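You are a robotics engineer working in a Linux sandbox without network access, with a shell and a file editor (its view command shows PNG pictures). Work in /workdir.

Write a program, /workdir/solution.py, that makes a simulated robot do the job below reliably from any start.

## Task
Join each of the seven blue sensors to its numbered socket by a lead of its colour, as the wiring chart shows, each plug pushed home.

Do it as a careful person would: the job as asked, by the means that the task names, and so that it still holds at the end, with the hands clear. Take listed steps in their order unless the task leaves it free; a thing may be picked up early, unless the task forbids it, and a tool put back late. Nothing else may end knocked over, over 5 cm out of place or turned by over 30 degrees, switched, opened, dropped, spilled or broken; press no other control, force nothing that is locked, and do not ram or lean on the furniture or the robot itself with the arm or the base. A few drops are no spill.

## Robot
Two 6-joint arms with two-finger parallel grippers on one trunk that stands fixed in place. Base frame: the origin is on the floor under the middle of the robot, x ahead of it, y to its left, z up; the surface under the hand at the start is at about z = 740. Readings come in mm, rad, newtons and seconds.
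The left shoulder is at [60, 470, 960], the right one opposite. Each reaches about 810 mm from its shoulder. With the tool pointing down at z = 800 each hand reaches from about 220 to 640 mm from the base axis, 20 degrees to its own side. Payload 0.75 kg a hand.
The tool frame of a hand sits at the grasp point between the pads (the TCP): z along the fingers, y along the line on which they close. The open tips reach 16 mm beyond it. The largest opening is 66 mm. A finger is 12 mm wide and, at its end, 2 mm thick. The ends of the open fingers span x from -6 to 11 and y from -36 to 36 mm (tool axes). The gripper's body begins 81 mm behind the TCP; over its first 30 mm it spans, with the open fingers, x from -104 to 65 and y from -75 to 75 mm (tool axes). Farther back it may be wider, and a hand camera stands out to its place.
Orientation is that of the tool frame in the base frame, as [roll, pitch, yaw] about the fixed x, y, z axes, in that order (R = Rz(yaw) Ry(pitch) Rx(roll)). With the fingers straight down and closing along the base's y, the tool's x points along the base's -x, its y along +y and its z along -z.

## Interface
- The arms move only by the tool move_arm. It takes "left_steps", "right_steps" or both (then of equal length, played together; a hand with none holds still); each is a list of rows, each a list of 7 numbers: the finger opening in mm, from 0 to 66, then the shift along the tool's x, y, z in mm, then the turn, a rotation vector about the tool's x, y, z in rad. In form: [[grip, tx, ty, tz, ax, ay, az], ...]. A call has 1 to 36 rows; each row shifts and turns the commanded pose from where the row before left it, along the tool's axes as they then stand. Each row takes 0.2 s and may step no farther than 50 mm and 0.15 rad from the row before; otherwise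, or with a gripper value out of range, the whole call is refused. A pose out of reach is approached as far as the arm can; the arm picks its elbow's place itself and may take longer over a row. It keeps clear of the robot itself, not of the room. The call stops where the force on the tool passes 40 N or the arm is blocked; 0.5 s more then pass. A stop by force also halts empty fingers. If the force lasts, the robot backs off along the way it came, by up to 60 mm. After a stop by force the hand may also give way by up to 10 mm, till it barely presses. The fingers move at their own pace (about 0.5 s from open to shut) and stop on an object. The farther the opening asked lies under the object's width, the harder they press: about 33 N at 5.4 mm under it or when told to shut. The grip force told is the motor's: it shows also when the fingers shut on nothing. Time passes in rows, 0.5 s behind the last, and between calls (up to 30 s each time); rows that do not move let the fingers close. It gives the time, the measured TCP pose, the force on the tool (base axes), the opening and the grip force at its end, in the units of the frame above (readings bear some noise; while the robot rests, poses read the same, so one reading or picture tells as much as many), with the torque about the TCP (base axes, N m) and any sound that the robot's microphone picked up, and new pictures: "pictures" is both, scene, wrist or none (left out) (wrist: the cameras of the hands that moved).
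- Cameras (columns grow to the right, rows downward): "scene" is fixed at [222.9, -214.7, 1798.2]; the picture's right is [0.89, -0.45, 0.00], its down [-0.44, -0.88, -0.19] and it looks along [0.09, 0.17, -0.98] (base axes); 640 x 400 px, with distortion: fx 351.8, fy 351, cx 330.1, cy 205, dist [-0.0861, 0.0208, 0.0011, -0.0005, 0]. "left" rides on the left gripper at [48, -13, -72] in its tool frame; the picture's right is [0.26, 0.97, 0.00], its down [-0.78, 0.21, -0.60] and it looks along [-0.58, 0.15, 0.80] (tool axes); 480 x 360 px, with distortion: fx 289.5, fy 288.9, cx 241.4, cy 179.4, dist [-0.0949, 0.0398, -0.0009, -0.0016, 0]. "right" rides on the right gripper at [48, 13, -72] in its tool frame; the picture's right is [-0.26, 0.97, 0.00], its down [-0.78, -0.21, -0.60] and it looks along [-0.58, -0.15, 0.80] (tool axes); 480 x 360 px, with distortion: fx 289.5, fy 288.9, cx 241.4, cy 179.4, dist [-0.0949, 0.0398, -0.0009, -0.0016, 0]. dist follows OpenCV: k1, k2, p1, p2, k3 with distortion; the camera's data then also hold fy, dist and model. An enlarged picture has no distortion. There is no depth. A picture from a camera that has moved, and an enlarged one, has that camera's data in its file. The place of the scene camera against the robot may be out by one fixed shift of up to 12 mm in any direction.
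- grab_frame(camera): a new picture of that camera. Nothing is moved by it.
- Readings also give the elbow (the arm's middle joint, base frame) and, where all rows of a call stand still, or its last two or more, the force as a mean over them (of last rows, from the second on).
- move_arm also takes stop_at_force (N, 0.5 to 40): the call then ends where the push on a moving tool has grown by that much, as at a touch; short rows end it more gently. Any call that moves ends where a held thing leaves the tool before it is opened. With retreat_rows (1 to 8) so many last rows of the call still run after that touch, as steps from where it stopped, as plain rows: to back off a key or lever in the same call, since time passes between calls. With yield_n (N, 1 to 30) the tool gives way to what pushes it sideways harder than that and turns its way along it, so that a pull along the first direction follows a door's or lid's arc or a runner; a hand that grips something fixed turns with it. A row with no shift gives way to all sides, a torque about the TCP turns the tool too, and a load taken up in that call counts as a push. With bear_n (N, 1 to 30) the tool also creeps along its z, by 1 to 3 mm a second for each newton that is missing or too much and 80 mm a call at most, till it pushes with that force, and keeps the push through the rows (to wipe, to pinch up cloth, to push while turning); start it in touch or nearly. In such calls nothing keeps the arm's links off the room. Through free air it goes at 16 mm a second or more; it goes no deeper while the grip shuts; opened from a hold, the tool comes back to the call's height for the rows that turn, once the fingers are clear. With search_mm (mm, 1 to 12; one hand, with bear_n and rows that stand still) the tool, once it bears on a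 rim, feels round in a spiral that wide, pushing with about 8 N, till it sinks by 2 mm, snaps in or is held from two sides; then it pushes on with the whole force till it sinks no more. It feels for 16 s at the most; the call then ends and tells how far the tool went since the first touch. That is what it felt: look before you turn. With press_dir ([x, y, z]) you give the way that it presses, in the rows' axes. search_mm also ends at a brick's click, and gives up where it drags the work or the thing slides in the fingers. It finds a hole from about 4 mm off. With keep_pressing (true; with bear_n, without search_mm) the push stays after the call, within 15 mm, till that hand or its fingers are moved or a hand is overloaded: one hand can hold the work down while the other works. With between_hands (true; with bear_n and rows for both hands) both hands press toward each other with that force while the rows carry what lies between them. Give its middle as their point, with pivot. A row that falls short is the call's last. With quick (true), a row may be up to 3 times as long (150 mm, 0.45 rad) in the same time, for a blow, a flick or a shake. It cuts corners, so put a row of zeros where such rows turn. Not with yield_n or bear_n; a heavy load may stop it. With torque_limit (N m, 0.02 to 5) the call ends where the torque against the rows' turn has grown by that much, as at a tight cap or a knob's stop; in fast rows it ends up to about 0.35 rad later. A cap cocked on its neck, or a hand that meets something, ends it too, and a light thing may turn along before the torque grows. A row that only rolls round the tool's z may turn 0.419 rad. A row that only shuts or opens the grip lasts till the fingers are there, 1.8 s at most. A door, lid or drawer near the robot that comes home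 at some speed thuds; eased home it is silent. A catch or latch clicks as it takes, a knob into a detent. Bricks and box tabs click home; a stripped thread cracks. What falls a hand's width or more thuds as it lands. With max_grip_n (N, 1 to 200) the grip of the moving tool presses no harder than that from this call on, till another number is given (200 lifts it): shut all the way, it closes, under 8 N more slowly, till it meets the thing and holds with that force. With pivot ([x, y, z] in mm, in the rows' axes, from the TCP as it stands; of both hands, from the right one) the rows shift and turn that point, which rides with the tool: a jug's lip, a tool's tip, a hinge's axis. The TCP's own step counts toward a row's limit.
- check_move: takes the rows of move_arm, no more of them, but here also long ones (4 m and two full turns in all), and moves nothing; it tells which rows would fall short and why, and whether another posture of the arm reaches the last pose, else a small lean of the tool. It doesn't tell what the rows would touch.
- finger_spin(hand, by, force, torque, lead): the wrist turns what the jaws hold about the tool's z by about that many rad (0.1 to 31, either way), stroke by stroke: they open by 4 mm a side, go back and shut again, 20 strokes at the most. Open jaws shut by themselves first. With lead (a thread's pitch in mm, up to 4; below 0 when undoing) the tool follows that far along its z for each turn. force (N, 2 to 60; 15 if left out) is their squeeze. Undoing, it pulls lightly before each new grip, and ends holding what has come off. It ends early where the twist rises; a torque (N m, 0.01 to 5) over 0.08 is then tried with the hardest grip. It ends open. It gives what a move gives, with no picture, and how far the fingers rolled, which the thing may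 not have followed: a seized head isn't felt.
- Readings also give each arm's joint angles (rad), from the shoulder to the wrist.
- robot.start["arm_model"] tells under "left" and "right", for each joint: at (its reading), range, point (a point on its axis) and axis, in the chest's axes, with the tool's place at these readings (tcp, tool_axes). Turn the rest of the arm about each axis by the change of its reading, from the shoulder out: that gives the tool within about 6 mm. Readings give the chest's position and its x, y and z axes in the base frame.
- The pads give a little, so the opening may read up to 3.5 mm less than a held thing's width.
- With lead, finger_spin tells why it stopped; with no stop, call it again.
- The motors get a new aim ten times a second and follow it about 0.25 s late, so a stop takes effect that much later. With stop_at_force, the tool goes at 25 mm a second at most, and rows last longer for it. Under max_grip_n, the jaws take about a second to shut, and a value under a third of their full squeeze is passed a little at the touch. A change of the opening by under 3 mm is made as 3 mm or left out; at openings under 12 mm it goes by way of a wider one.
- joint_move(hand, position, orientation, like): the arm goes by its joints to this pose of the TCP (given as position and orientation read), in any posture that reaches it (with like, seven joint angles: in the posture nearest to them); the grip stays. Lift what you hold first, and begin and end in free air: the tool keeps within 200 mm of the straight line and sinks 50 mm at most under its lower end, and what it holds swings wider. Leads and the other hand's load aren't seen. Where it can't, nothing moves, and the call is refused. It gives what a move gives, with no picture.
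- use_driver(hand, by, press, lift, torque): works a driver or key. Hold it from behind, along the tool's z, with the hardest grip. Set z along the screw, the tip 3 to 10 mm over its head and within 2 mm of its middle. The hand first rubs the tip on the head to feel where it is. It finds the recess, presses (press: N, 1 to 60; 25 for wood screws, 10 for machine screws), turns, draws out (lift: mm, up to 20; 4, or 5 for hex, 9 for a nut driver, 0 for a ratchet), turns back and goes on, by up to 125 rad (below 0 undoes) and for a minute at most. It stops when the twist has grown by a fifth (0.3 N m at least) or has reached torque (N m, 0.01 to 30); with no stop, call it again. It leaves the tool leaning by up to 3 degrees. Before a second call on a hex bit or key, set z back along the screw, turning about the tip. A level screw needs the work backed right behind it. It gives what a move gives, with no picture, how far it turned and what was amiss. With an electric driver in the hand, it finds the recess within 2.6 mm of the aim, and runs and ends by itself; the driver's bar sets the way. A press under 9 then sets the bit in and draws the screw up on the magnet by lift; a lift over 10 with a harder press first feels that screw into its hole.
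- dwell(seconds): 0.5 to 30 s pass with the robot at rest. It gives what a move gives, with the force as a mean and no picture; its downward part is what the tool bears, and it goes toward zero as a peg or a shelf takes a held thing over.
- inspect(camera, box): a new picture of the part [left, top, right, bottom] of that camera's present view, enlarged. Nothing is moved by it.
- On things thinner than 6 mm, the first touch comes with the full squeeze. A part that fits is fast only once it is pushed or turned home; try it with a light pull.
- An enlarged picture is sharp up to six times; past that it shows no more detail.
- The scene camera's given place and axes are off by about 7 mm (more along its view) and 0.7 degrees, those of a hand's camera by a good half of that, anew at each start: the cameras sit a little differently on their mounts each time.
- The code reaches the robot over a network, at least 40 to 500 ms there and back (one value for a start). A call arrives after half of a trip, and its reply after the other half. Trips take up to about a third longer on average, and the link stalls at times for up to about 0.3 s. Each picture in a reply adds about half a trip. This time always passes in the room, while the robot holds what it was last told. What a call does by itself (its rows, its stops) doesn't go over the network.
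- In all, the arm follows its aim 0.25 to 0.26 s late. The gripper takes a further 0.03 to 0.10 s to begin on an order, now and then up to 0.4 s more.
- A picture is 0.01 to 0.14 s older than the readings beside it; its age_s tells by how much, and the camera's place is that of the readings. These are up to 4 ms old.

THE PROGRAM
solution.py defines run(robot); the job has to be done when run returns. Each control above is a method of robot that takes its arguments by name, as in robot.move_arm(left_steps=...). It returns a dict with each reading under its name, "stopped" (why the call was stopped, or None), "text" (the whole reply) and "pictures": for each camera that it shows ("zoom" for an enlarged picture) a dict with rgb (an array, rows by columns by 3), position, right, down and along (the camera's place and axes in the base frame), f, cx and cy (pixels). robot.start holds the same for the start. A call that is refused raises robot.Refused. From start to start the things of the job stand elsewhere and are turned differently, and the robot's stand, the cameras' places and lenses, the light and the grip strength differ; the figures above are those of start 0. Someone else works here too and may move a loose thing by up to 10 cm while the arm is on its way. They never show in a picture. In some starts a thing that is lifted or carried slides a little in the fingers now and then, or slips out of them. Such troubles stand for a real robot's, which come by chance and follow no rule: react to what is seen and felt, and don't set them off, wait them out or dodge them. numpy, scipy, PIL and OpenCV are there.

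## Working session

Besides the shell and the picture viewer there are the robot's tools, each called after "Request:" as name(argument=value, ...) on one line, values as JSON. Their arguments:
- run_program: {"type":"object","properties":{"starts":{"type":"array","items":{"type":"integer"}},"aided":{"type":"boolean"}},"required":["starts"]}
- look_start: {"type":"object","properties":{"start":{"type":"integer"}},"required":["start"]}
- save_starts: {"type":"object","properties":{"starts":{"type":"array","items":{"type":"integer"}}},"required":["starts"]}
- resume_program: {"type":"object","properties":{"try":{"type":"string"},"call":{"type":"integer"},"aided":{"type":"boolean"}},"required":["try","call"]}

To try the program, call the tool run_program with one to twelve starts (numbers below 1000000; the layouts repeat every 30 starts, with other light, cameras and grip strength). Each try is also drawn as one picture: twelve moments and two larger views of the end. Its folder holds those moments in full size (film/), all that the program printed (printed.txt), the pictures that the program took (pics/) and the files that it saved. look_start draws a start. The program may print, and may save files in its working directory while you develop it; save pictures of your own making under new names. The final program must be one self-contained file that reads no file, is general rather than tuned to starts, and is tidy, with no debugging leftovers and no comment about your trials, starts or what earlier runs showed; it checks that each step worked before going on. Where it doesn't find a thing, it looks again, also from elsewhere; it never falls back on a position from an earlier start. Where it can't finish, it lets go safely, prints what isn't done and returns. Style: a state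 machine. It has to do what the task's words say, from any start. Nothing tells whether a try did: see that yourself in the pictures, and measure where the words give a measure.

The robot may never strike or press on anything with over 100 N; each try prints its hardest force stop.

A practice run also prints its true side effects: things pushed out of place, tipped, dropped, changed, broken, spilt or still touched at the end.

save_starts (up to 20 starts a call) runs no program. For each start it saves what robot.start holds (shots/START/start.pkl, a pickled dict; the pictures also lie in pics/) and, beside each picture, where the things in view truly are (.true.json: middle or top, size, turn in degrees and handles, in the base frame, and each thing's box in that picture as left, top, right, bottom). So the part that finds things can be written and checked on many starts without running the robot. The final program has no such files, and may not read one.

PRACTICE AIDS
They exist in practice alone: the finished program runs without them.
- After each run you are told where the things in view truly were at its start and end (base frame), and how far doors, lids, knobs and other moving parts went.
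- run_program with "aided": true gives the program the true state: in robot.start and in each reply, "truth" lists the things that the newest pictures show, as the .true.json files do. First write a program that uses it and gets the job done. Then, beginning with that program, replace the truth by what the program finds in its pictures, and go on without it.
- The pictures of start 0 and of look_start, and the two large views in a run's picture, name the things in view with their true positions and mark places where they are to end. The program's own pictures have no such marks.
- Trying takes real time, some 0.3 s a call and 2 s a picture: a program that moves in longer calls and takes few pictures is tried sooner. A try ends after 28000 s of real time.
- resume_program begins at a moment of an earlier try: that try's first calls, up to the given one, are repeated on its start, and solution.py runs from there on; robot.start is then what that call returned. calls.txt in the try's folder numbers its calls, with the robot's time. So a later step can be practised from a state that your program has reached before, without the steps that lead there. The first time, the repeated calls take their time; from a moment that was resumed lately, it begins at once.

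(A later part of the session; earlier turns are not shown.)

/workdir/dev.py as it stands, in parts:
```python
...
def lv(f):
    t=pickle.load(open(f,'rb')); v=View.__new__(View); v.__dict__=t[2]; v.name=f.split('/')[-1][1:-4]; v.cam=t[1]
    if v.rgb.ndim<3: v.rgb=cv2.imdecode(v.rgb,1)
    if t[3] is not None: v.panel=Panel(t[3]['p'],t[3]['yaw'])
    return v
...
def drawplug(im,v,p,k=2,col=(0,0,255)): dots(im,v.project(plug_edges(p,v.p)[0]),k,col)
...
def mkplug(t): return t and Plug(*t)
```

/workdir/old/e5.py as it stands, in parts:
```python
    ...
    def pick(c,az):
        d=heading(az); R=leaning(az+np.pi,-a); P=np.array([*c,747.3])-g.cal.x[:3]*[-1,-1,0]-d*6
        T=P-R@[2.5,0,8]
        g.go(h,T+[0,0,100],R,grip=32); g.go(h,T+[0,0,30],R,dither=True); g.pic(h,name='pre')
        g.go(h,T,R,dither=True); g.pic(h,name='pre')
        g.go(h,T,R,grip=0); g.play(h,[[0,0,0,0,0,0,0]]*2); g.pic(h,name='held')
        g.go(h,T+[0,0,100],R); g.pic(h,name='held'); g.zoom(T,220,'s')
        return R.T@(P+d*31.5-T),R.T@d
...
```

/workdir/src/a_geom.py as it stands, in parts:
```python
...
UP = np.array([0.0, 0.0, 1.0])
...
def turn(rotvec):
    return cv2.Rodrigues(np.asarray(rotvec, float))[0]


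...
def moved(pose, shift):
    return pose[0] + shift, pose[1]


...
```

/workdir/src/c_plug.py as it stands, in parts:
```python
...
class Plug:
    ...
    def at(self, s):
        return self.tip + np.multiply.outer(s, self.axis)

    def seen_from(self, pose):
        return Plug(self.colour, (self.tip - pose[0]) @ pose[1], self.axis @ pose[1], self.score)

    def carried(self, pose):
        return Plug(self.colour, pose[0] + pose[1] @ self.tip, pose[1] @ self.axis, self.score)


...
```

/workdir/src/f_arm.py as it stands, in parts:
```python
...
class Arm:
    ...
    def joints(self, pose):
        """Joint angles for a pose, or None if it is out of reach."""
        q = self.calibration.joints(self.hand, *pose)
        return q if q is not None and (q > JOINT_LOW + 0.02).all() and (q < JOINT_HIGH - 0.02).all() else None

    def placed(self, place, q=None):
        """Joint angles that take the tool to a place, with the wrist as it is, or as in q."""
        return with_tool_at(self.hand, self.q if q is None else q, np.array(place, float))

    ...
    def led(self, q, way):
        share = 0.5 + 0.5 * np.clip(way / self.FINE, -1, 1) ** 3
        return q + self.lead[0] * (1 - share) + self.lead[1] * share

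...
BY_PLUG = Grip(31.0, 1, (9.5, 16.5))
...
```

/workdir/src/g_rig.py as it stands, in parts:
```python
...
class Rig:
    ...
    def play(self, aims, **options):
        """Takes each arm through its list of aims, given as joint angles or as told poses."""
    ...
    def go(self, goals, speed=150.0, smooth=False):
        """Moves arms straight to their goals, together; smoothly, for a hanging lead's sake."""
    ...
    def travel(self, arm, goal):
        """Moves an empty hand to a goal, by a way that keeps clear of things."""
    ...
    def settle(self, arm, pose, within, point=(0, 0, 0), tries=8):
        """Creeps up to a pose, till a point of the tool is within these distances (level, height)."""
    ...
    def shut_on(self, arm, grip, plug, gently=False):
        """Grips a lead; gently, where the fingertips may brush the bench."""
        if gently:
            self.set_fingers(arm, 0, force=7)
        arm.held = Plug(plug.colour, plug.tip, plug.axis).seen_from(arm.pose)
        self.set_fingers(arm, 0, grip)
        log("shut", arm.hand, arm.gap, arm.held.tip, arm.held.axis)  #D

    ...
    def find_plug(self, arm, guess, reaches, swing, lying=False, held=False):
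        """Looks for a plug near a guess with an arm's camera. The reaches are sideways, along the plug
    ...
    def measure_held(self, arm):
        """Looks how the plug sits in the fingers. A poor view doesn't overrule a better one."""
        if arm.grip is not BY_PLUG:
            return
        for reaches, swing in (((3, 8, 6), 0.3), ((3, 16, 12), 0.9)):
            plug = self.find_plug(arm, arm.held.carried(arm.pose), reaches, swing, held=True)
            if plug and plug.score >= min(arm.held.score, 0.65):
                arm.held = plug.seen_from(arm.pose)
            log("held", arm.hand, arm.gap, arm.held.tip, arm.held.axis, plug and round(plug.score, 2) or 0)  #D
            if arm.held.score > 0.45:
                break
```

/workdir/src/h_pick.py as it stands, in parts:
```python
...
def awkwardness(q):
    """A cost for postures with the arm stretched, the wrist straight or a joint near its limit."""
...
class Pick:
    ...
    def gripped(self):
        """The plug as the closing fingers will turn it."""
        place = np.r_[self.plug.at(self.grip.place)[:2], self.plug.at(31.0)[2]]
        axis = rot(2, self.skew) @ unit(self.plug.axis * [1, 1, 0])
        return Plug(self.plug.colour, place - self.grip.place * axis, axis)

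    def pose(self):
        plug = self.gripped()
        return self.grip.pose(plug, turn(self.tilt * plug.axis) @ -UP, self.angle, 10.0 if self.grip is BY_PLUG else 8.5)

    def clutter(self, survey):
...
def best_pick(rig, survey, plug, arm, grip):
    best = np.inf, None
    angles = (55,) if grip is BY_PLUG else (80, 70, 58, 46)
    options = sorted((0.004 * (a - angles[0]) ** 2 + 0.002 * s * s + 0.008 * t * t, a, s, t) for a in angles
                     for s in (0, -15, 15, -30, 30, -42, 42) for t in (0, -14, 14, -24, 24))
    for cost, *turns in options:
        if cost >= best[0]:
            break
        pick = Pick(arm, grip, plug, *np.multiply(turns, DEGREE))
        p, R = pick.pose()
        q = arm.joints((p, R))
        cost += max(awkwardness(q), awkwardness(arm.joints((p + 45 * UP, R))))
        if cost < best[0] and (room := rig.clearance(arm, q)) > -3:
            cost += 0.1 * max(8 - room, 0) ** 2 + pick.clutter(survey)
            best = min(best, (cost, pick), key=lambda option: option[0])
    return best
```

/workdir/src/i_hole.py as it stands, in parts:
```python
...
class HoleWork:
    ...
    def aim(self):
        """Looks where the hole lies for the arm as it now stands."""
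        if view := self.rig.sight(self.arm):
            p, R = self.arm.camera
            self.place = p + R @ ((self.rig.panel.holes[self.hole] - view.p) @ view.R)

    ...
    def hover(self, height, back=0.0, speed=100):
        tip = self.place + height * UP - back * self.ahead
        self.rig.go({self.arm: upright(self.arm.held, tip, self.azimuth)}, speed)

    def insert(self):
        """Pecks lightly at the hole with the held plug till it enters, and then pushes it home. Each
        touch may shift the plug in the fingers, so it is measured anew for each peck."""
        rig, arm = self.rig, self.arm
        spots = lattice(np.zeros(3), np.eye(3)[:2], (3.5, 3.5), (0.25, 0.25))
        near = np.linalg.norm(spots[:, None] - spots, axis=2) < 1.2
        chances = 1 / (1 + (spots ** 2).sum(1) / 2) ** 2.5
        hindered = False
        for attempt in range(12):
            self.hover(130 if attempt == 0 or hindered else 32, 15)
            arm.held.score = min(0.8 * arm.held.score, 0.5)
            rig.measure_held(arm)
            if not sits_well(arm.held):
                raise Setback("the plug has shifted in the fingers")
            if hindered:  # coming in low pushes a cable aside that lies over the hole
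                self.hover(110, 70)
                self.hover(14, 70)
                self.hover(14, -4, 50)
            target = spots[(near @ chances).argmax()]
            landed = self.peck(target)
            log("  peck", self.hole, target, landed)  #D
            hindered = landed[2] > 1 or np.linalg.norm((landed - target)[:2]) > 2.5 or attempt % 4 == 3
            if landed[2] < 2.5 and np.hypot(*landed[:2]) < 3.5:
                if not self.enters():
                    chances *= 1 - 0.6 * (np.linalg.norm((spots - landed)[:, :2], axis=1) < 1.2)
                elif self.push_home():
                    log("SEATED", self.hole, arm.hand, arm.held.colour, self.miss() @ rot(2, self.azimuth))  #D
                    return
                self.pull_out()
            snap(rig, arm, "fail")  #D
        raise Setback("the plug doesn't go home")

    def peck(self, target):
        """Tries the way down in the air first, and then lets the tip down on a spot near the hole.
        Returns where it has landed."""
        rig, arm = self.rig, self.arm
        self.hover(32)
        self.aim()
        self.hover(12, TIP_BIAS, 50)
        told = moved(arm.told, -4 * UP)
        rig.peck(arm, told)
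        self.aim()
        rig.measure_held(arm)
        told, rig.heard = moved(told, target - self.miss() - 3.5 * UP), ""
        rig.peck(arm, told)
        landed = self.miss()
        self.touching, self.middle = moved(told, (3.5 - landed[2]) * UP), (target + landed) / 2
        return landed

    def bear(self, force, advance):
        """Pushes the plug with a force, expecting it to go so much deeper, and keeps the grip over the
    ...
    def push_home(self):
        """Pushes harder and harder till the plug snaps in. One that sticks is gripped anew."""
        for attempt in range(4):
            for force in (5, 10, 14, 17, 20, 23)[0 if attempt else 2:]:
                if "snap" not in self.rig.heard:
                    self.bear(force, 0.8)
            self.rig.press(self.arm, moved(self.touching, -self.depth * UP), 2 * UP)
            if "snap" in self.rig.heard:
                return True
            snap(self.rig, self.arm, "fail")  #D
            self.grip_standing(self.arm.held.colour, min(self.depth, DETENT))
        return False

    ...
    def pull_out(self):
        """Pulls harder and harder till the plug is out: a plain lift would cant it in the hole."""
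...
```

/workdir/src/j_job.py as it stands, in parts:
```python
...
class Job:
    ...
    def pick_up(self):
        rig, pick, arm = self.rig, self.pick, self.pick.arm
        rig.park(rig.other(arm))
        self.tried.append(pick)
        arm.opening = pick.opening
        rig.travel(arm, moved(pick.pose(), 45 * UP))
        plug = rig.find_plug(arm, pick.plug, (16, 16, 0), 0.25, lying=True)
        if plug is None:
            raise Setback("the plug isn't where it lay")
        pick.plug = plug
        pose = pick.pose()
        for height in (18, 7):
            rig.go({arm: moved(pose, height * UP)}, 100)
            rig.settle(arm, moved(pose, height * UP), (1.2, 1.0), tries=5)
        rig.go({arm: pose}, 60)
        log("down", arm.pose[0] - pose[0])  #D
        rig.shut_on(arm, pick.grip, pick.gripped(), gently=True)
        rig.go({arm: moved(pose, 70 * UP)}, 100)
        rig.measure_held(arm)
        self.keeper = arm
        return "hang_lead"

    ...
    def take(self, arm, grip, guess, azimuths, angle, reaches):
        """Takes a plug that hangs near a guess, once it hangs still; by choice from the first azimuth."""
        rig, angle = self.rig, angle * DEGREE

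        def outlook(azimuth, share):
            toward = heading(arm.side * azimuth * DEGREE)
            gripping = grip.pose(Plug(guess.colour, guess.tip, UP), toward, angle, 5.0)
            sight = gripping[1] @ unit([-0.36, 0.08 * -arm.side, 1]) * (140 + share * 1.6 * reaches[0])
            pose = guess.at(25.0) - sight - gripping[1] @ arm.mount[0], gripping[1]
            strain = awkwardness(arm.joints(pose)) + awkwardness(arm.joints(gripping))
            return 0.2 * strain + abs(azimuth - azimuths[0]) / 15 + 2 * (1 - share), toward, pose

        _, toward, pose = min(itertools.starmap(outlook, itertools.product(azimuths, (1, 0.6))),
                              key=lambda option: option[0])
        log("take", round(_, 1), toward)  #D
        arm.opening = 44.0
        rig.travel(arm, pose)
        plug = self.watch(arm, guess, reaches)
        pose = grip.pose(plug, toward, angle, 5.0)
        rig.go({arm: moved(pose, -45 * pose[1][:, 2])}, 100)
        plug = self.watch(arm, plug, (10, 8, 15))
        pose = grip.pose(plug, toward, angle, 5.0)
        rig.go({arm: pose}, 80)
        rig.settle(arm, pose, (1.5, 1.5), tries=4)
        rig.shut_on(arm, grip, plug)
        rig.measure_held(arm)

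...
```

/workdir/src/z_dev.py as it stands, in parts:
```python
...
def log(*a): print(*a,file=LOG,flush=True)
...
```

View /workdir/v/a.png

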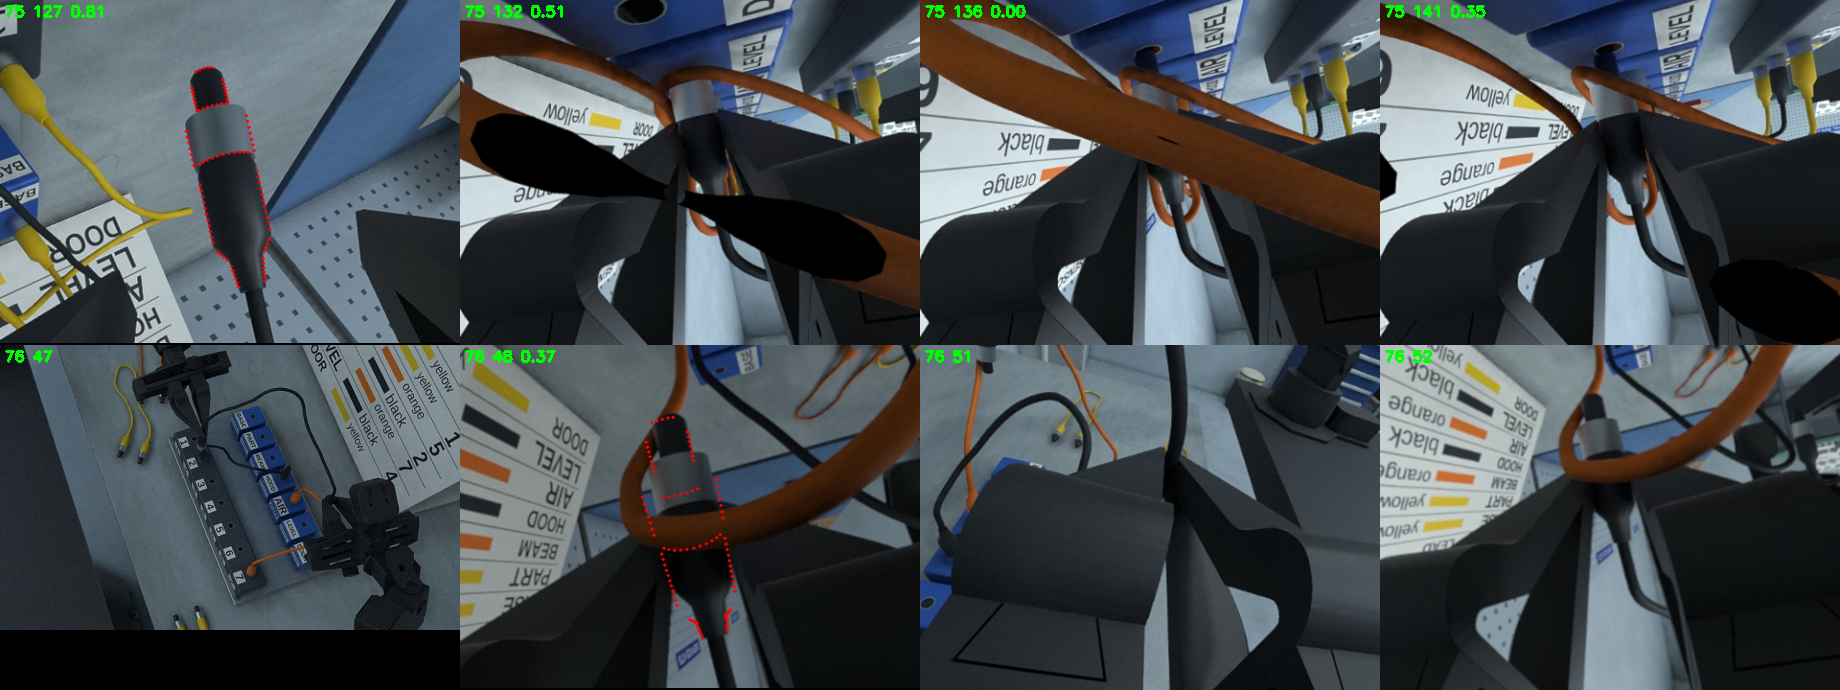

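```bash
cd /workdir && ./pk 046_start74 '/pick_up t[0-9]*#659/,/== recover/' 200 | cut -c1-100 | head -4; grep SETBACK runs/046_start74/log.txt | sed 's/.*|//'; grep -A8 "pick_up t974" runs/046_start75/log.txt | cut -c1-90; python3 - <<'E'
from dev import *
a=cv2.imread('runs/046_start75/s101.jpg'); a=cv2.resize(a,None,fx=.6,fy=.6,interpolation=cv2.INTER_AREA)
ims=[a]
for n in (102,104):
    v=lv(glob.glob(f'runs/046_start75/p{n}_*')[0]); im=v.rgb[:,:,::-1].copy(); k=460/im.shape[1]; im=cv2.resize(im,None,fx=k,fy=k,interpolation=cv2.INTER_AREA)
    if hasattr(v,'guess'): drawplug(im,v,mkplug(v.guess),k,(255,0,255))
    ims.append(im)
H=max(i.shape[0] for i in ims); cv2.imwrite('v/a.png',np.hstack([np.pad(i,((0,H-i.shape[0]),(0,0),(0,0))) for i in ims])); print('ok')
E
```

```text
== pick_up t1126#659
down [-0.2 0.2 0.0]
NOTE t1157#675 move_arm stopped in row 1 (hand): the force on the tool passed its limit at 40 N (the
 the commanded pose is now the measured one ['stopped in row 1 (r
 l [-163.0 239.0 1086.0] 28.4 r [304.0 -255.0 756.0] 11.6
== pick_up t974#549
   cand 1.0 0.25 0.04 [2.2 14.5 -1.07] [0.33 0.93 -0.17]
   cand 1.0 0.21 0.04 [4.9 -6.3 -1.17] [0.18 0.98 -0.06]
   cand 1.0 0.17 0.05 [-1.37 3.8 -0.49] [0.39 0.89 -0.24]
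   cand 1.5 0.25 0.02 [2.8 -13.5 0.13] [0.35 0.94 -0.02]
   cand 1.5 0.24 0.04 [2.2 14.5 -1.07] [0.33 0.93 -0.17]
   cand 1.5 0.18 0.05 [4.6 -0.31 0.40] [0.07 1.00 0.07]
   cand 0.7 0.15 0.03 [2.9 13.0 0.42] [0.29 0.95 0.06]
   cand 0.7 0.12 0.03 [-3.1 5.0 4.3] [0.40 0.91 -0.06]
ok
```

View /workdir/v/a.png

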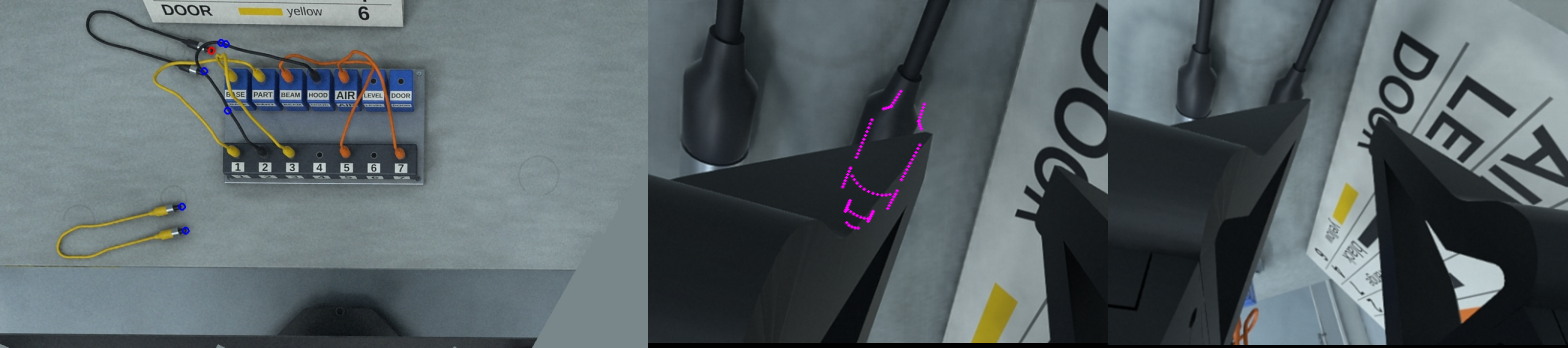

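```bash
cd /workdir && cat > ed.py <<'E'
def edit(p,*pairs):
    s=open(p).read()
    for a,b in zip(pairs[::2],pairs[1::2]):
        assert s.count(a)==1,(s.count(a),a)
        s=s.replace(a,b)
    open(p,'w').write(s)
E
python3 - <<'E'
from ed import edit
edit('src/h_pick.py','''    def pose(self):
        plug = self.gripped()
        return self.grip.pose(plug, turn(self.tilt * plug.axis) @ -UP, self.angle, 10.0 if self.grip is BY_PLUG else 8.5)
''','''    def pose(self, height=0.0):
        """The tool pose at a height on the way down to the grip."""
        plug = self.gripped()
        down = turn(self.tilt * plug.axis) @ -UP
        return moved(self.grip.pose(plug, down, self.angle, 10.5 if self.grip is BY_PLUG else 9.0), -height * down)
''','''        p, R = pick.pose()
        q = arm.joints((p, R))
        cost += max(awkwardness(q), awkwardness(arm.joints((p + 45 * UP, R))))
''','''        q = arm.joints(pick.pose())
        cost += max(awkwardness(q), awkwardness(arm.joints(pick.pose(45))))
''')
edit('src/j_job.py','''        arm.opening = pick.opening
        rig.travel(arm, moved(pick.pose(), 45 * UP))
''','''        arm.opening = 44.0
        rig.travel(arm, pick.pose(45))
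''','''        pick.plug = plug
        pose = pick.pose()
        for height in (18, 7):
            rig.go({arm: moved(pose, height * UP)}, 100)
            rig.settle(arm, moved(pose, height * UP), (1.2, 1.0), tries=5)
        rig.go({arm: pose}, 60)
        log("down", arm.pose[0] - pose[0])  #D
''','''        pick.plug, arm.opening = plug, pick.opening
        for height in (20, 7):
            rig.go({arm: pick.pose(height)}, 100)
            rig.settle(arm, pick.pose(height), (1.2, 1.0), tries=5)
        rig.go({arm: pick.pose()}, 60)
        log("down", arm.pose[0] - pick.pose()[0])  #D
''',"rig.go({arm: moved(pose, 70 * UP)}, 100)\n        rig.measure_held","rig.go({arm: arm.placed(arm.reading[0] + 70 * UP)}, 100)\n        rig.measure_held")
edit('src/g_rig.py','''        """Grips a lead; gently, where the fingertips may brush the bench."""
        if gently:
''','''        """Grips a lead; gently and with the joints eased, where the fingers may brush something fixed."""
        if gently:
            self.play({arm: [arm.led(arm.q, 0)]})
''','''            plug = self.find_plug(arm, arm.held.carried(arm.pose), reaches, swing, held=True)
            if plug and plug.score >= min(arm.held.score, 0.65):
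                arm.held = plug.seen_from(arm.pose)
''','''            known = arm.held.carried(arm.pose)
            if plug := self.find_plug(arm, known, reaches, swing, held=True):
                change = max(np.linalg.norm(plug.at(along) - known.at(along)) for along in (0.0, 40.0))
                if plug.score >= max(min(known.score, 0.65), min(0.2 + 0.1 * change, 0.55)):
                    arm.held = plug.seen_from(arm.pose)
''')
edit('src/i_hole.py','''        hindered = False
        for attempt in range(12):
            self.hover(130 if attempt == 0 or hindered else 32, 15)
''','''        hindered, run_ups = False, itertools.cycle((70, 35, 100))
        for attempt in range(12):
            self.hover(130 if attempt == 0 or hindered else 32, 15)
''','''                self.hover(110, 70)
                self.hover(14, 70)
                self.hover(14, -4, 50)
''','''                back = next(run_ups)
                self.hover(120, back)
                self.hover(12, back)
                self.hover(10, -5, 50)
''','''                    return
                self.pull_out()
''','''                    return
                else:
                    hindered = True
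                self.pull_out()
''','''        self.hover(32)
        self.aim()''','''        self.hover(22)
        self.aim()''',"for attempt in range(4):","for attempt in range(2):")
E
grep -n "def carried" -A8 src/c_plug.py | head -12; ./mk 0
```

```text
39:    def carried(self, pose):
40-        return Plug(self.colour, pose[0] + pose[1] @ self.tip, pose[1] @ self.axis, self.score)
41-
42-
43-def probes(radius, places, offsets):
44-    """Points on the side of a plug that faces the eye: along its axis, sideways, to the front."""
45-    return np.array([[s, t, np.sqrt(max(radius ** 2 - t * t, 0))] for s in places for t in offsets])
46-
47-
1975 solution.py
```

Request:
run_program(starts=[78,79,80,81,82,83,84,85])

```text
start 78: the program ran to its end; ended at 1651 s after 768 calls; force stops 0; side effects: none; picture: runs/047_start78/film.png
truly, at the start (base frame, mm): yellow sensor lead middle [382.0, 247.0, 743.0]; yellow plug middle [336.0, 141.0, 747.0], turned -15.0 degrees; yellow plug middle [375.0, 131.0, 747.0], turned 167.0 degrees; yellow sensor lead middle [374.0, -392.0, 743.0]; yellow plug middle [398.0, -279.0, 747.0], turned 157.0 degrees; yellow plug middle [435.0, -294.0, 747.0], turned -21.0 degrees; orange sensor lead middle [445.0, 304.0, 743.0]; orange plug middle [424.0, 191.0, 747.0], turned -2.0 degrees; orange plug middle [464.0, 190.0, 747.0], turned -180.0 degrees; black sensor lead middle [453.0, -433.0, 743.0]; black plug middle [487.0, -322.0, 747.0], turned 152.0 degrees; black plug middle [523.0, -340.0, 747.0], turned -26.0 degrees; orange sensor lead middle [559.0, 314.0, 743.0]; orange plug middle [507.0, 211.0, 747.0], turned -18.0 degrees; orange plug middle [545.0, 199.0, 747.0], turned 164.0 degrees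; black sensor lead middle [660.0, 317.0, 743.0]
truly, at the end (base frame, mm): yellow sensor lead middle [559.0, -8.0, 875.0]; yellow plug middle [585.0, 82.0, 811.0], turned -86.0 degrees; yellow plug middle [470.0, -6.0, 797.0], turned -69.0 degrees; yellow sensor lead middle [510.0, -172.0, 905.0]; yellow plug middle [469.0, -138.0, 797.0], turned -110.0 degrees; yellow plug middle [585.0, -182.0, 811.0], turned 86.0 degrees; orange sensor lead middle [563.0, -103.0, 844.0]; orange plug middle [470.0, -95.0, 797.0], turned 73.0 degrees; orange plug middle [585.0, -7.0, 812.0], turned 124.0 degrees; black sensor lead middle [500.0, -51.0, 849.0]; black plug middle [470.0, 38.0, 797.0], turned -109.0 degrees; black plug middle [585.0, -50.0, 811.0], turned 88.0 degrees; orange sensor lead middle [564.0, -178.0, 848.0]; orange plug middle [470.0, -183.0, 797.0], turned 88.0 degrees; orange plug middle [585.0, -94.0, 811.0], turned 130.0 degrees; black sensor lead middle [532.0, -87.0, 909.0]
done [1, 2, 3, 4, 0, 5, 6] t1650#768 1563

start 79: the program ran to its end; ended at 1563 s after 818 calls; force stops 0; side effects: none; picture: runs/047_start79/film.png
truly, at the start (base frame, mm): yellow sensor lead middle [331.0, 176.0, 743.0]; yellow plug middle [307.0, 64.0, 747.0], turned -7.0 degrees; yellow plug middle [347.0, 60.0, 747.0], turned 174.0 degrees; yellow sensor lead middle [341.0, -476.0, 743.0]; yellow plug middle [345.0, -360.0, 747.0], turned 167.0 degrees; yellow plug middle [384.0, -369.0, 747.0], turned -12.0 degrees; orange sensor lead middle [369.0, 283.0, 743.0]; orange plug middle [365.0, 167.0, 747.0], turned 6.0 degrees; orange plug middle [405.0, 172.0, 747.0], turned -171.0 degrees; black sensor lead middle [476.0, -452.0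, 743.0]; black plug middle [437.0, -342.0, 747.0], turned -171.0 degrees; black plug middle [476.0, -335.0, 747.0], turned 10.0 degrees; orange sensor lead middle [467.0, 227.0, 743.0]; orange plug middle [447.0, 113.0, 747.0], turned -1.0 degrees; orange plug middle [487.0, 113.0, 747.0], turned -179.0 degrees; black sensor lead middle [529.0, 275.0, 743.0]
truly, at the end (base frame, mm): yellow sensor lead middle [470.0, 6.0, 913.0]; yellow plug middle [420.0, 32.0, 797.0], turned 74.0 degrees; yellow plug middle [535.0, -12.0, 811.0], turned 130.0 degrees; yellow sensor lead middle [462.0, 34.0, 885.0]; yellow plug middle [535.0, 32.0, 811.0], turned 86.0 degrees; yellow plug middle [420.0, -55.0, 797.0], turned 65.0 degrees; orange sensor lead middle [514.0, -148.0, 855.0]; orange plug middle [535.0, -57.0, 811.0], turned -46.0 degrees; orange plug middle [420.0, -144.0, 797.0], turned -102.0 degrees; black sensor lead middle [503.0, -102.0, 887.0]; black plug middle [535.0, -188.0, 811.0], turned 83.0 degrees; black plug middle [419.0, -100.0, 797.0], turned 72.0 degrees; orange sensor lead middle [514.0, -242.0, 857.0]; orange plug middle [420.0, -233.0, 797.0], turned 75.0 degrees; orange plug middle [535.0, -145.0, 811.0], turned 104.0 degrees; black sensor lead middle [486.0, -39.0, 905.0]
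done [0, 1, 2, 3, 4, 5, 6] t1562#818 1549

start 80: the program ran to its end; ended at 1501 s after 745 calls; force stops 0; side effects: none; picture: runs/047_start80/film.png
truly, at the start (base frame, mm): yellow sensor lead middle [390.0, 314.0, 743.0]; yellow plug middle [334.0, 212.0, 747.0], turned -20.0 degrees; yellow plug middle [372.0, 199.0, 747.0], turned 162.0 degrees; yellow sensor lead middle [319.0, -275.0, 743.0]; yellow plug middle [348.0, -163.0, 747.0], turned -25.0 degrees; yellow plug middle [385.0, -179.0, 747.0], turned -24.0 degrees; orange sensor lead middle [461.0, 331.0, 743.0]; orange plug middle [424.0, 222.0, 747.0], turned -10.0 degrees; orange plug middle [464.0, 216.0, 747.0], turned 172.0 degrees; black sensor lead middle [493.0, -380.0, 743.0]; black plug middle [431.0, -280.0, 747.0], turned -159.0 degrees; black plug middle [469.0, -267.0, 747.0], turned 22.0 degrees; orange sensor lead middle [524.0, 286.0, 743.0]; orange plug middle [508.0, 172.0, 747.0], turned 1.0 degrees; orange plug middle [549.0, 173.0, 747.0], turned -177.0 degrees; black sensor lead middle [669.0, 320.0, 743.0]
truly, at the end (base frame, mm): yellow sensor lead middle [555.0, -5.0, 883.0]; yellow plug middle [585.0, 82.0, 811.0], turned -84.0 degrees; yellow plug middle [470.0, -6.0, 797.0], turned -73.0 degrees; yellow sensor lead middle [516.0, -153.0, 911.0]; yellow plug middle [469.0, -138.0, 797.0], turned -107.0 degrees; yellow plug middle [585.0, -182.0, 811.0], turned 102.0 degrees; orange sensor lead middle [562.0, -92.0, 835.0]; orange plug middle [470.0, -95.0, 797.0], turned 76.0 degrees; orange plug middle [585.0, -6.0, 811.0], turned 120.0 degrees; black sensor lead middle [571.0, 33.0, 856.0]; black plug middle [585.0, -50.0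, 811.0], turned 88.0 degrees; black plug middle [470.0, 38.0, 797.0], turned 79.0 degrees; orange sensor lead middle [556.0, -196.0, 850.0]; orange plug middle [471.0, -183.0, 798.0], turned 77.0 degrees; orange plug middle [585.0, -95.0, 811.0], turned 130.0 degrees; black sensor lead middle [539.0, -68.0, 903.0]
done [2, 1, 3, 4, 0, 5, 6] t1501#745 1440

start 81: the program ran to its end; ended at 1527 s after 779 calls; force stops 0; side effects: none; picture: runs/047_start81/film.png
truly, at the start (base frame, mm): yellow sensor lead middle [272.0, 403.0, 744.0]; yellow plug middle [213.0, 306.0, 747.0], turned -18.0 degrees; yellow plug middle [259.0, 284.0, 748.0], turned 35.0 degrees; yellow sensor lead middle [321.0, -313.0, 743.0]; yellow plug middle [275.0, -207.0, 747.0], turned -167.0 degrees; yellow plug middle [313.0, -197.0, 747.0], turned 15.0 degrees; orange sensor lead middle [280.0, 276.0, 745.0]; orange plug middle [231.0, 176.0, 747.0], turned 16.0 degrees; orange plug middle [268.0, 192.0, 747.0], turned -156.0 degrees; black sensor lead middle [395.0, -312.0, 743.0]; black plug middle [391.0, -195.0, 747.0], turned 172.0 degrees; black plug middle [431.0, -201.0, 747.0], turned -7.0 degrees; orange sensor lead middle [323.0, 375.0, 745.0]; orange plug middle [361.0, 271.0, 747.0], turned 33.0 degrees; orange plug middle [402.0, 284.0, 747.0], turned 35.0 degrees; black sensor lead middle [426.0, 382.0, 743.0]
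truly, at the end (base frame, mm): yellow sensor lead middle [403.0, 156.0, 897.0]; yellow plug middle [369.0, 94.0, 797.0], turned 109.0 degrees; yellow plug middle [485.0, 183.0, 811.0], turned -82.0 degrees; yellow sensor lead middle [438.0, -21.0, 899.0]; yellow plug middle [485.0, -82.0, 811.0], turned 85.0 degrees; yellow plug middle [369.0, -38.0, 797.0], turned 85.0 degrees; orange sensor lead middle [453.0, -46.0, 839.0]; orange plug middle [485.0, 6.0, 811.0], turned -149.0 degrees; orange plug middle [369.0, -82.0, 797.0], turned 46.0 degrees; black sensor lead middle [458.0, 155.0, 844.0]; black plug middle [485.0, 51.0, 812.0], turned 53.0 degrees; black plug middle [370.0, 139.0, 797.0], turned 102.0 degrees; orange sensor lead middle [448.0, 5.0, 839.0]; orange plug middle [369.0, 6.0, 797.0], turned 107.0 degrees; orange plug middle [485.0, 94.0, 811.0], turned -100.0 degrees; black sensor lead middle [433.0, 21.0, 908.0]
done [3, 2, 1, 0, 4, 5, 6] t1526#779 1496

start 82: the program ran to its end; ended at 1558 s after 750 calls; force stops 0; side effects: none; picture: runs/047_start82/film.png
truly, at the start (base frame, mm): yellow sensor lead middle [279.0, 217.0, 743.0]; yellow plug middle [275.0, 101.0, 747.0], turned 7.0 degrees; yellow plug middle [315.0, 107.0, 747.0], turned -171.0 degrees; yellow sensor lead middle [386.0, -379.0, 743.0]; yellow plug middle [312.0, -288.0, 747.0], turned -155.0 degrees; yellow plug middle [349.0, -269.0, 747.0], turned 33.0 degrees; orange sensor lead middle [413.0, 301.0, 744.0]; orange plug middle [366.0, 191.0, 747.0], turned -15.0 degrees; orange plug middle [394.0, 194.0, 747.0], turned -25.0 degrees; black sensor lead middle [399.0, -441.0, 746.0]; black plug middle [418.0, -325.0, 747.0], turned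 163.0 degrees; black plug middle [460.0, -342.0, 748.0], turned -180.0 degrees; orange sensor lead middle [458.0, 256.0, 744.0]; orange plug middle [442.0, 148.0, 747.0], turned -173.0 degrees; orange plug middle [483.0, 137.0, 747.0], turned -174.0 degrees; black sensor lead middle [571.0, 281.0, 743.0]
truly, at the end (base frame, mm): yellow sensor lead middle [470.0, -232.0, 909.0]; yellow plug middle [535.0, -232.0, 811.0], turned -50.0 degrees; yellow plug middle [419.0, -188.0, 797.0], turned -112.0 degrees; yellow sensor lead middle [468.0, 1.0, 910.0]; yellow plug middle [535.0, 32.0, 811.0], turned 69.0 degrees; yellow plug middle [419.0, -56.0, 797.0], turned 81.0 degrees; orange sensor lead middle [517.0, -224.0, 851.0]; orange plug middle [420.0, -233.0, 797.0], turned 78.0 degrees; orange plug middle [535.0, -144.0, 811.0], turned 135.0 degrees; black sensor lead middle [460.0, -65.0, 903.0]; black plug middle [419.0, -12.0, 797.0], turned -117.0 degrees; black plug middle [535.0, -100.0, 811.0], turned 73.0 degrees; orange sensor lead middle [513.0, -151.0, 846.0]; orange plug middle [420.0, -144.0, 797.0], turned 76.0 degrees; orange plug middle [535.0, -57.0, 811.0], turned 125.0 degrees; black sensor lead middle [482.0, -130.0, 909.0]
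done [1, 2, 3, 0, 4, 5, 6] t1557#750 1448

start 83: the program ran to its end; ended at 1280 s after 744 calls; force stops 0; side effects: none; picture: runs/047_start83/film.png
truly, at the start (base frame, mm): yellow sensor lead middle [321.0, 347.0, 743.0]; yellow plug middle [293.0, 233.0, 747.0], turned -7.0 degrees; yellow plug middle [333.0, 233.0, 747.0], turned -10.0 degrees; yellow sensor lead middle [317.0, -313.0, 743.0]; yellow plug middle [276.0, -204.0, 747.0], turned -170.0 degrees; yellow plug middle [315.0, -197.0, 747.0], turned 12.0 degrees; orange sensor lead middle [420.0, 370.0, 743.0]; orange plug middle [388.0, 262.0, 747.0], turned -6.0 degrees; orange plug middle [418.0, 252.0, 747.0], turned 174.0 degrees; black sensor lead middle [470.0, -383.0, 743.0]; black plug middle [423.0, -277.0, 747.0], turned -166.0 degrees; black plug middle [461.0, -267.0, 747.0], turned 15.0 degrees; orange sensor lead middle [510.0, 396.0, 746.0]; orange plug middle [460.0, 293.0, 747.0], turned 159.0 degrees; orange plug middle [496.0, 280.0, 747.0], turned 162.0 degrees; black sensor lead middle [520.0, 352.0, 744.0]
truly, at the end (base frame, mm): yellow sensor lead middle [508.0, 49.0, 882.0]; yellow plug middle [535.0, 132.0, 811.0], turned -87.0 degrees; yellow plug middle [419.0, 44.0, 797.0], turned -59.0 degrees; yellow sensor lead middle [491.0, 172.0, 849.0]; yellow plug middle [535.0, 88.0, 811.0], turned 58.0 degrees; yellow plug middle [419.0, 132.0, 797.0], turned 95.0 degrees; orange sensor lead middle [456.0, 13.0, 895.0]; orange plug middle [420.0, -44.0, 797.0], turned 105.0 degrees; orange plug middle [535.0, 44.0, 811.0], turned -85.0 degrees; black sensor lead middle [510.0, 100.0, 844.0]; black plug middle [420.0, 89.0, 797.0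], turned -76.0 degrees; black plug middle [535.0, 1.0, 812.0], turned -130.0 degrees; orange sensor lead middle [506.0, -141.0, 853.0]; orange plug middle [420.0, -133.0, 798.0], turned 100.0 degrees; orange plug middle [535.0, -45.0, 811.0], turned 121.0 degrees; black sensor lead middle [472.0, -40.0, 911.0]
done [3, 4, 2, 1, 0, 5, 6] t1280#744 1295

start 84: the program ran to its end; ended at 1184 s after 709 calls; force stops 0; side effects: none; picture: runs/047_start84/film.png
truly, at the start (base frame, mm): yellow sensor lead middle [319.0, 314.0, 743.0]; yellow plug middle [290.0, 202.0, 747.0], turned -5.0 degrees; yellow plug middle [330.0, 199.0, 747.0], turned 176.0 degrees; yellow sensor lead middle [282.0, -291.0, 743.0]; yellow plug middle [290.0, -175.0, 747.0], turned 165.0 degrees; yellow plug middle [328.0, -185.0, 747.0], turned -13.0 degrees; orange sensor lead middle [380.0, 374.0, 743.0]; orange plug middle [379.0, 258.0, 747.0], turned 9.0 degrees; orange plug middle [419.0, 264.0, 747.0], turned -170.0 degrees; black sensor lead middle [377.0, -379.0, 743.0]; black plug middle [404.0, -266.0, 747.0], turned 156.0 degrees; black plug middle [441.0, -282.0, 747.0], turned -22.0 degrees; orange sensor lead middle [476.0, 344.0, 743.0]; orange plug middle [456.0, 230.0, 747.0], turned -1.0 degrees; orange plug middle [496.0, 230.0, 747.0], turned -179.0 degrees; black sensor lead middle [597.0, 354.0, 743.0]
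truly, at the end (base frame, mm): yellow sensor lead middle [508.0, 42.0, 875.0]; yellow plug middle [535.0, 132.0, 811.0], turned -83.0 degrees; yellow plug middle [419.0, 44.0, 797.0], turned -62.0 degrees; yellow sensor lead middle [461.0, -123.0, 908.0]; yellow plug middle [419.0, -88.0, 797.0], turned -105.0 degrees; yellow plug middle [535.0, -132.0, 811.0], turned 101.0 degrees; orange sensor lead middle [511.0, -143.0, 874.0]; orange plug middle [535.0, -45.0, 812.0], turned -25.0 degrees; orange plug middle [420.0, -133.0, 797.0], turned -121.0 degrees; black sensor lead middle [459.0, -51.0, 905.0]; black plug middle [419.0, 0.0, 797.0], turned -110.0 degrees; black plug middle [535.0, -88.0, 811.0], turned 85.0 degrees; orange sensor lead middle [510.0, -51.0, 865.0]; orange plug middle [535.0, 44.0, 811.0], turned -84.0 degrees; orange plug middle [420.0, -44.0, 797.0], turned -78.0 degrees; black sensor lead middle [459.0, -9.0, 863.0]
done [3, 2, 1, 4, 5, 0, 6] t1184#709 1244

start 85: the program ran to its end; ended at 1598 s after 794 calls; force stops 0; side effects: none; picture: runs/047_start85/film.png
truly, at the start (base frame, mm): yellow sensor lead middle [443.0, 122.0, 746.0]; yellow plug middle [361.0, 45.0, 747.0], turned -40.0 degrees; yellow plug middle [392.0, 19.0, 747.0], turned 141.0 degrees; yellow sensor lead middle [346.0, -371.0, 743.0]; yellow plug middle [339.0, -254.0, 747.0], turned 173.0 degrees; yellow plug middle [378.0, -259.0, 747.0], turned -6.0 degrees; orange sensor lead middle [419.0, 222.0, 743.0]; orange plug middle [417.0, 107.0, 747.0], turned 4.0 degrees; orange plug middle [456.0, 113.0, 747.0], turned -170.0 degrees; black sensor lead middle [535.0, -503.0, 743.0]; black plug middle [480.0, -401.0, 747.0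], turned -162.0 degrees; black plug middle [518.0, -388.0, 747.0], turned 19.0 degrees; orange sensor lead middle [505.0, 234.0, 743.0]; orange plug middle [504.0, 118.0, 747.0], turned 5.0 degrees; orange plug middle [543.0, 125.0, 747.0], turned -170.0 degrees; black sensor lead middle [603.0, 206.0, 743.0]
truly, at the end (base frame, mm): yellow sensor lead middle [525.0, -42.0, 912.0]; yellow plug middle [469.0, -18.0, 797.0], turned 72.0 degrees; yellow plug middle [585.0, -62.0, 811.0], turned 129.0 degrees; yellow sensor lead middle [507.0, -276.0, 904.0]; yellow plug middle [469.0, -238.0, 797.0], turned -135.0 degrees; yellow plug middle [585.0, -283.0, 811.0], turned 87.0 degrees; orange sensor lead middle [565.0, -272.0, 844.0]; orange plug middle [470.0, -283.0, 797.0], turned 73.0 degrees; orange plug middle [585.0, -194.0, 811.0], turned 140.0 degrees; black sensor lead middle [504.0, -119.0, 902.0]; black plug middle [470.0, -62.0, 797.0], turned -110.0 degrees; black plug middle [585.0, -150.0, 811.0], turned 88.0 degrees; orange sensor lead middle [562.0, -192.0, 842.0]; orange plug middle [470.0, -194.0, 797.0], turned 47.0 degrees; orange plug middle [585.0, -106.0, 811.0], turned 136.0 degrees; black sensor lead middle [536.0, -174.0, 907.0]
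done [0, 1, 2, 3, 4, 5, 6] t1597#794 1520
```

```bash
cd /workdir && ./sm2 047; ls runs/047_start80 | grep -v "^p[0-9]\|^c[0-9]\|^s[0-9]"; ls runs/047_start80/film | tr '\n' ' '; python3 -c "
from PIL import Image; print(Image.open('runs/047_start80/film.png').size)"
```

```text
047/78: s1 17,17, s2 17,17, s3 17,17, s4 17,4p17, s0 17,17, s5 20,17, s6 17,20,
047/79: s0 17,17, s1 17,17, s2 20,2p14, s3 17,17, s4 17,20, s5 14,2p17, s6 14,3p17,
047/80: s2 17,20, s1 17,17, s3 17,17, s4 17,2p17, s0 17,17, s5 17,17, s6 17,20,
047/81: s3(c6) 17,17, s2(c7) 2p14,17, s1 17,17, s0 14,20, s4 17,4p14, s5 20,17, s6 17,17,
047/82: s1 17,17, s2 17,17, s3 17,17, s0 20,23, s4 17,2p17, s5 17,14, s6 14,23,
047/83: s3 17,17, s4 17,14, s2(c4) 14,17, s1 14,14, s0 17,17, s5 17,17, s6 17,14,
047/84: s3 17,17, s2 17,17, s1 17,17, s4 20,17, s5 17,14, s0 17,17, s6 14,14,
047/85: s0 2p20,14, s1 17,14, s2 17,2p17, s3 17,14, s4 17,20, s5 20,2p14, s6 17,2p17,
calls.txt
film
film.png
log.txt
pics
printed.txt
solution.py
00_0s.png 01_42s.png 02_78s.png 03_167s.png 04_243s.png 05_353s.png 06_496s.png 07_688s.png 08_898s.png 09_1108s.png 10_1300s.png 11_1501s.png (1280, 1000)
```

View /workdir/runs/047_start80/film.png

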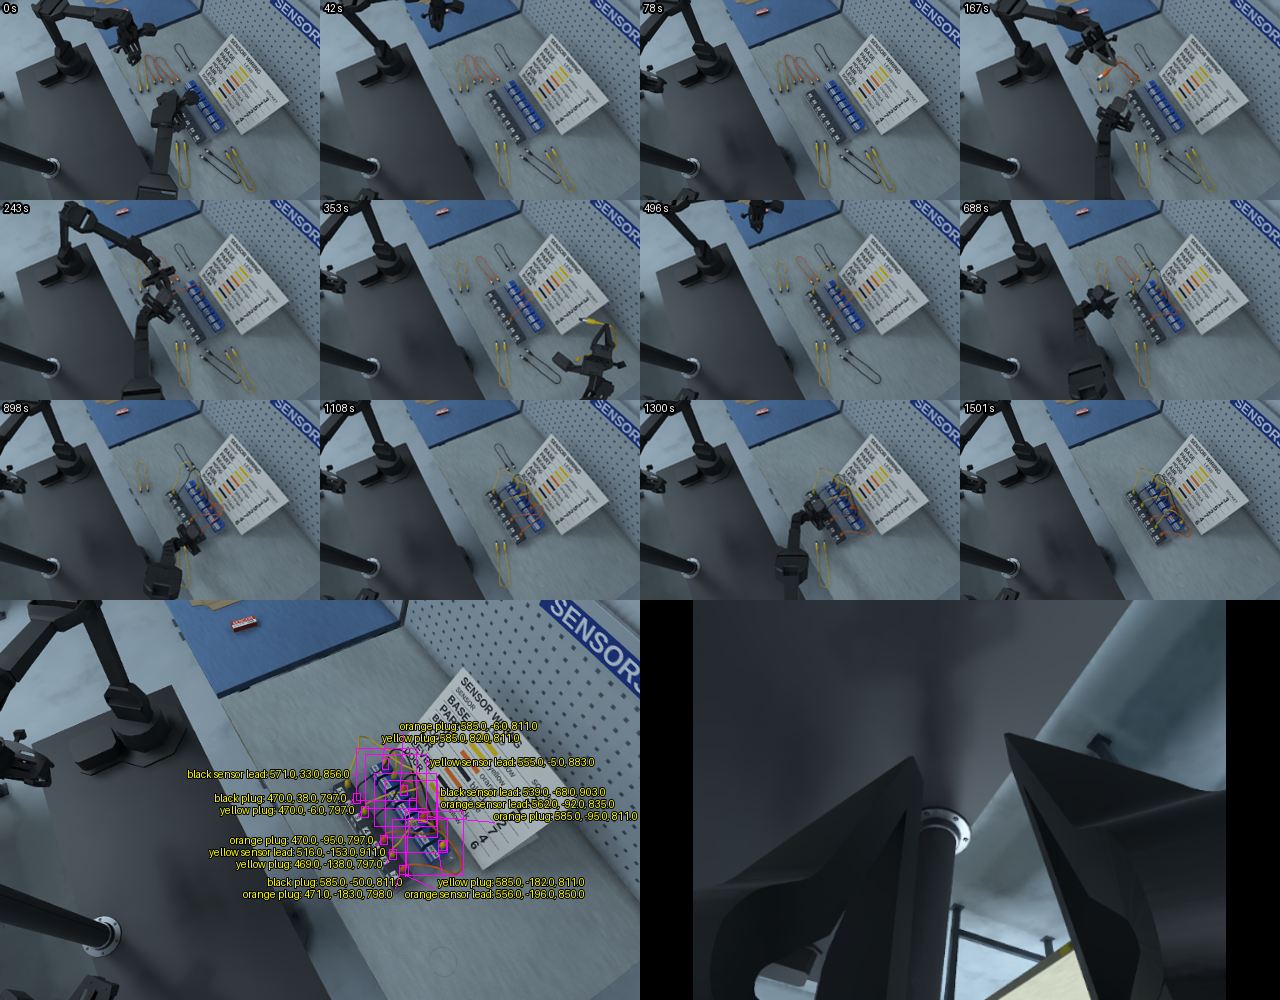

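```bash
cd /workdir && python3 - <<'E'
from ed import edit
edit('src/i_hole.py','''                if "snap" not in self.rig.heard:
                    self.bear(force, 0.8)
''','''                self.bear(force, 0.8)
                if "snap" in self.rig.heard:
                    self.bear(min(force + 2, 20), 0.0)
                    break
''')
E
./mk 0; cp -r src old/src048
```

```text
1977 solution.py
```

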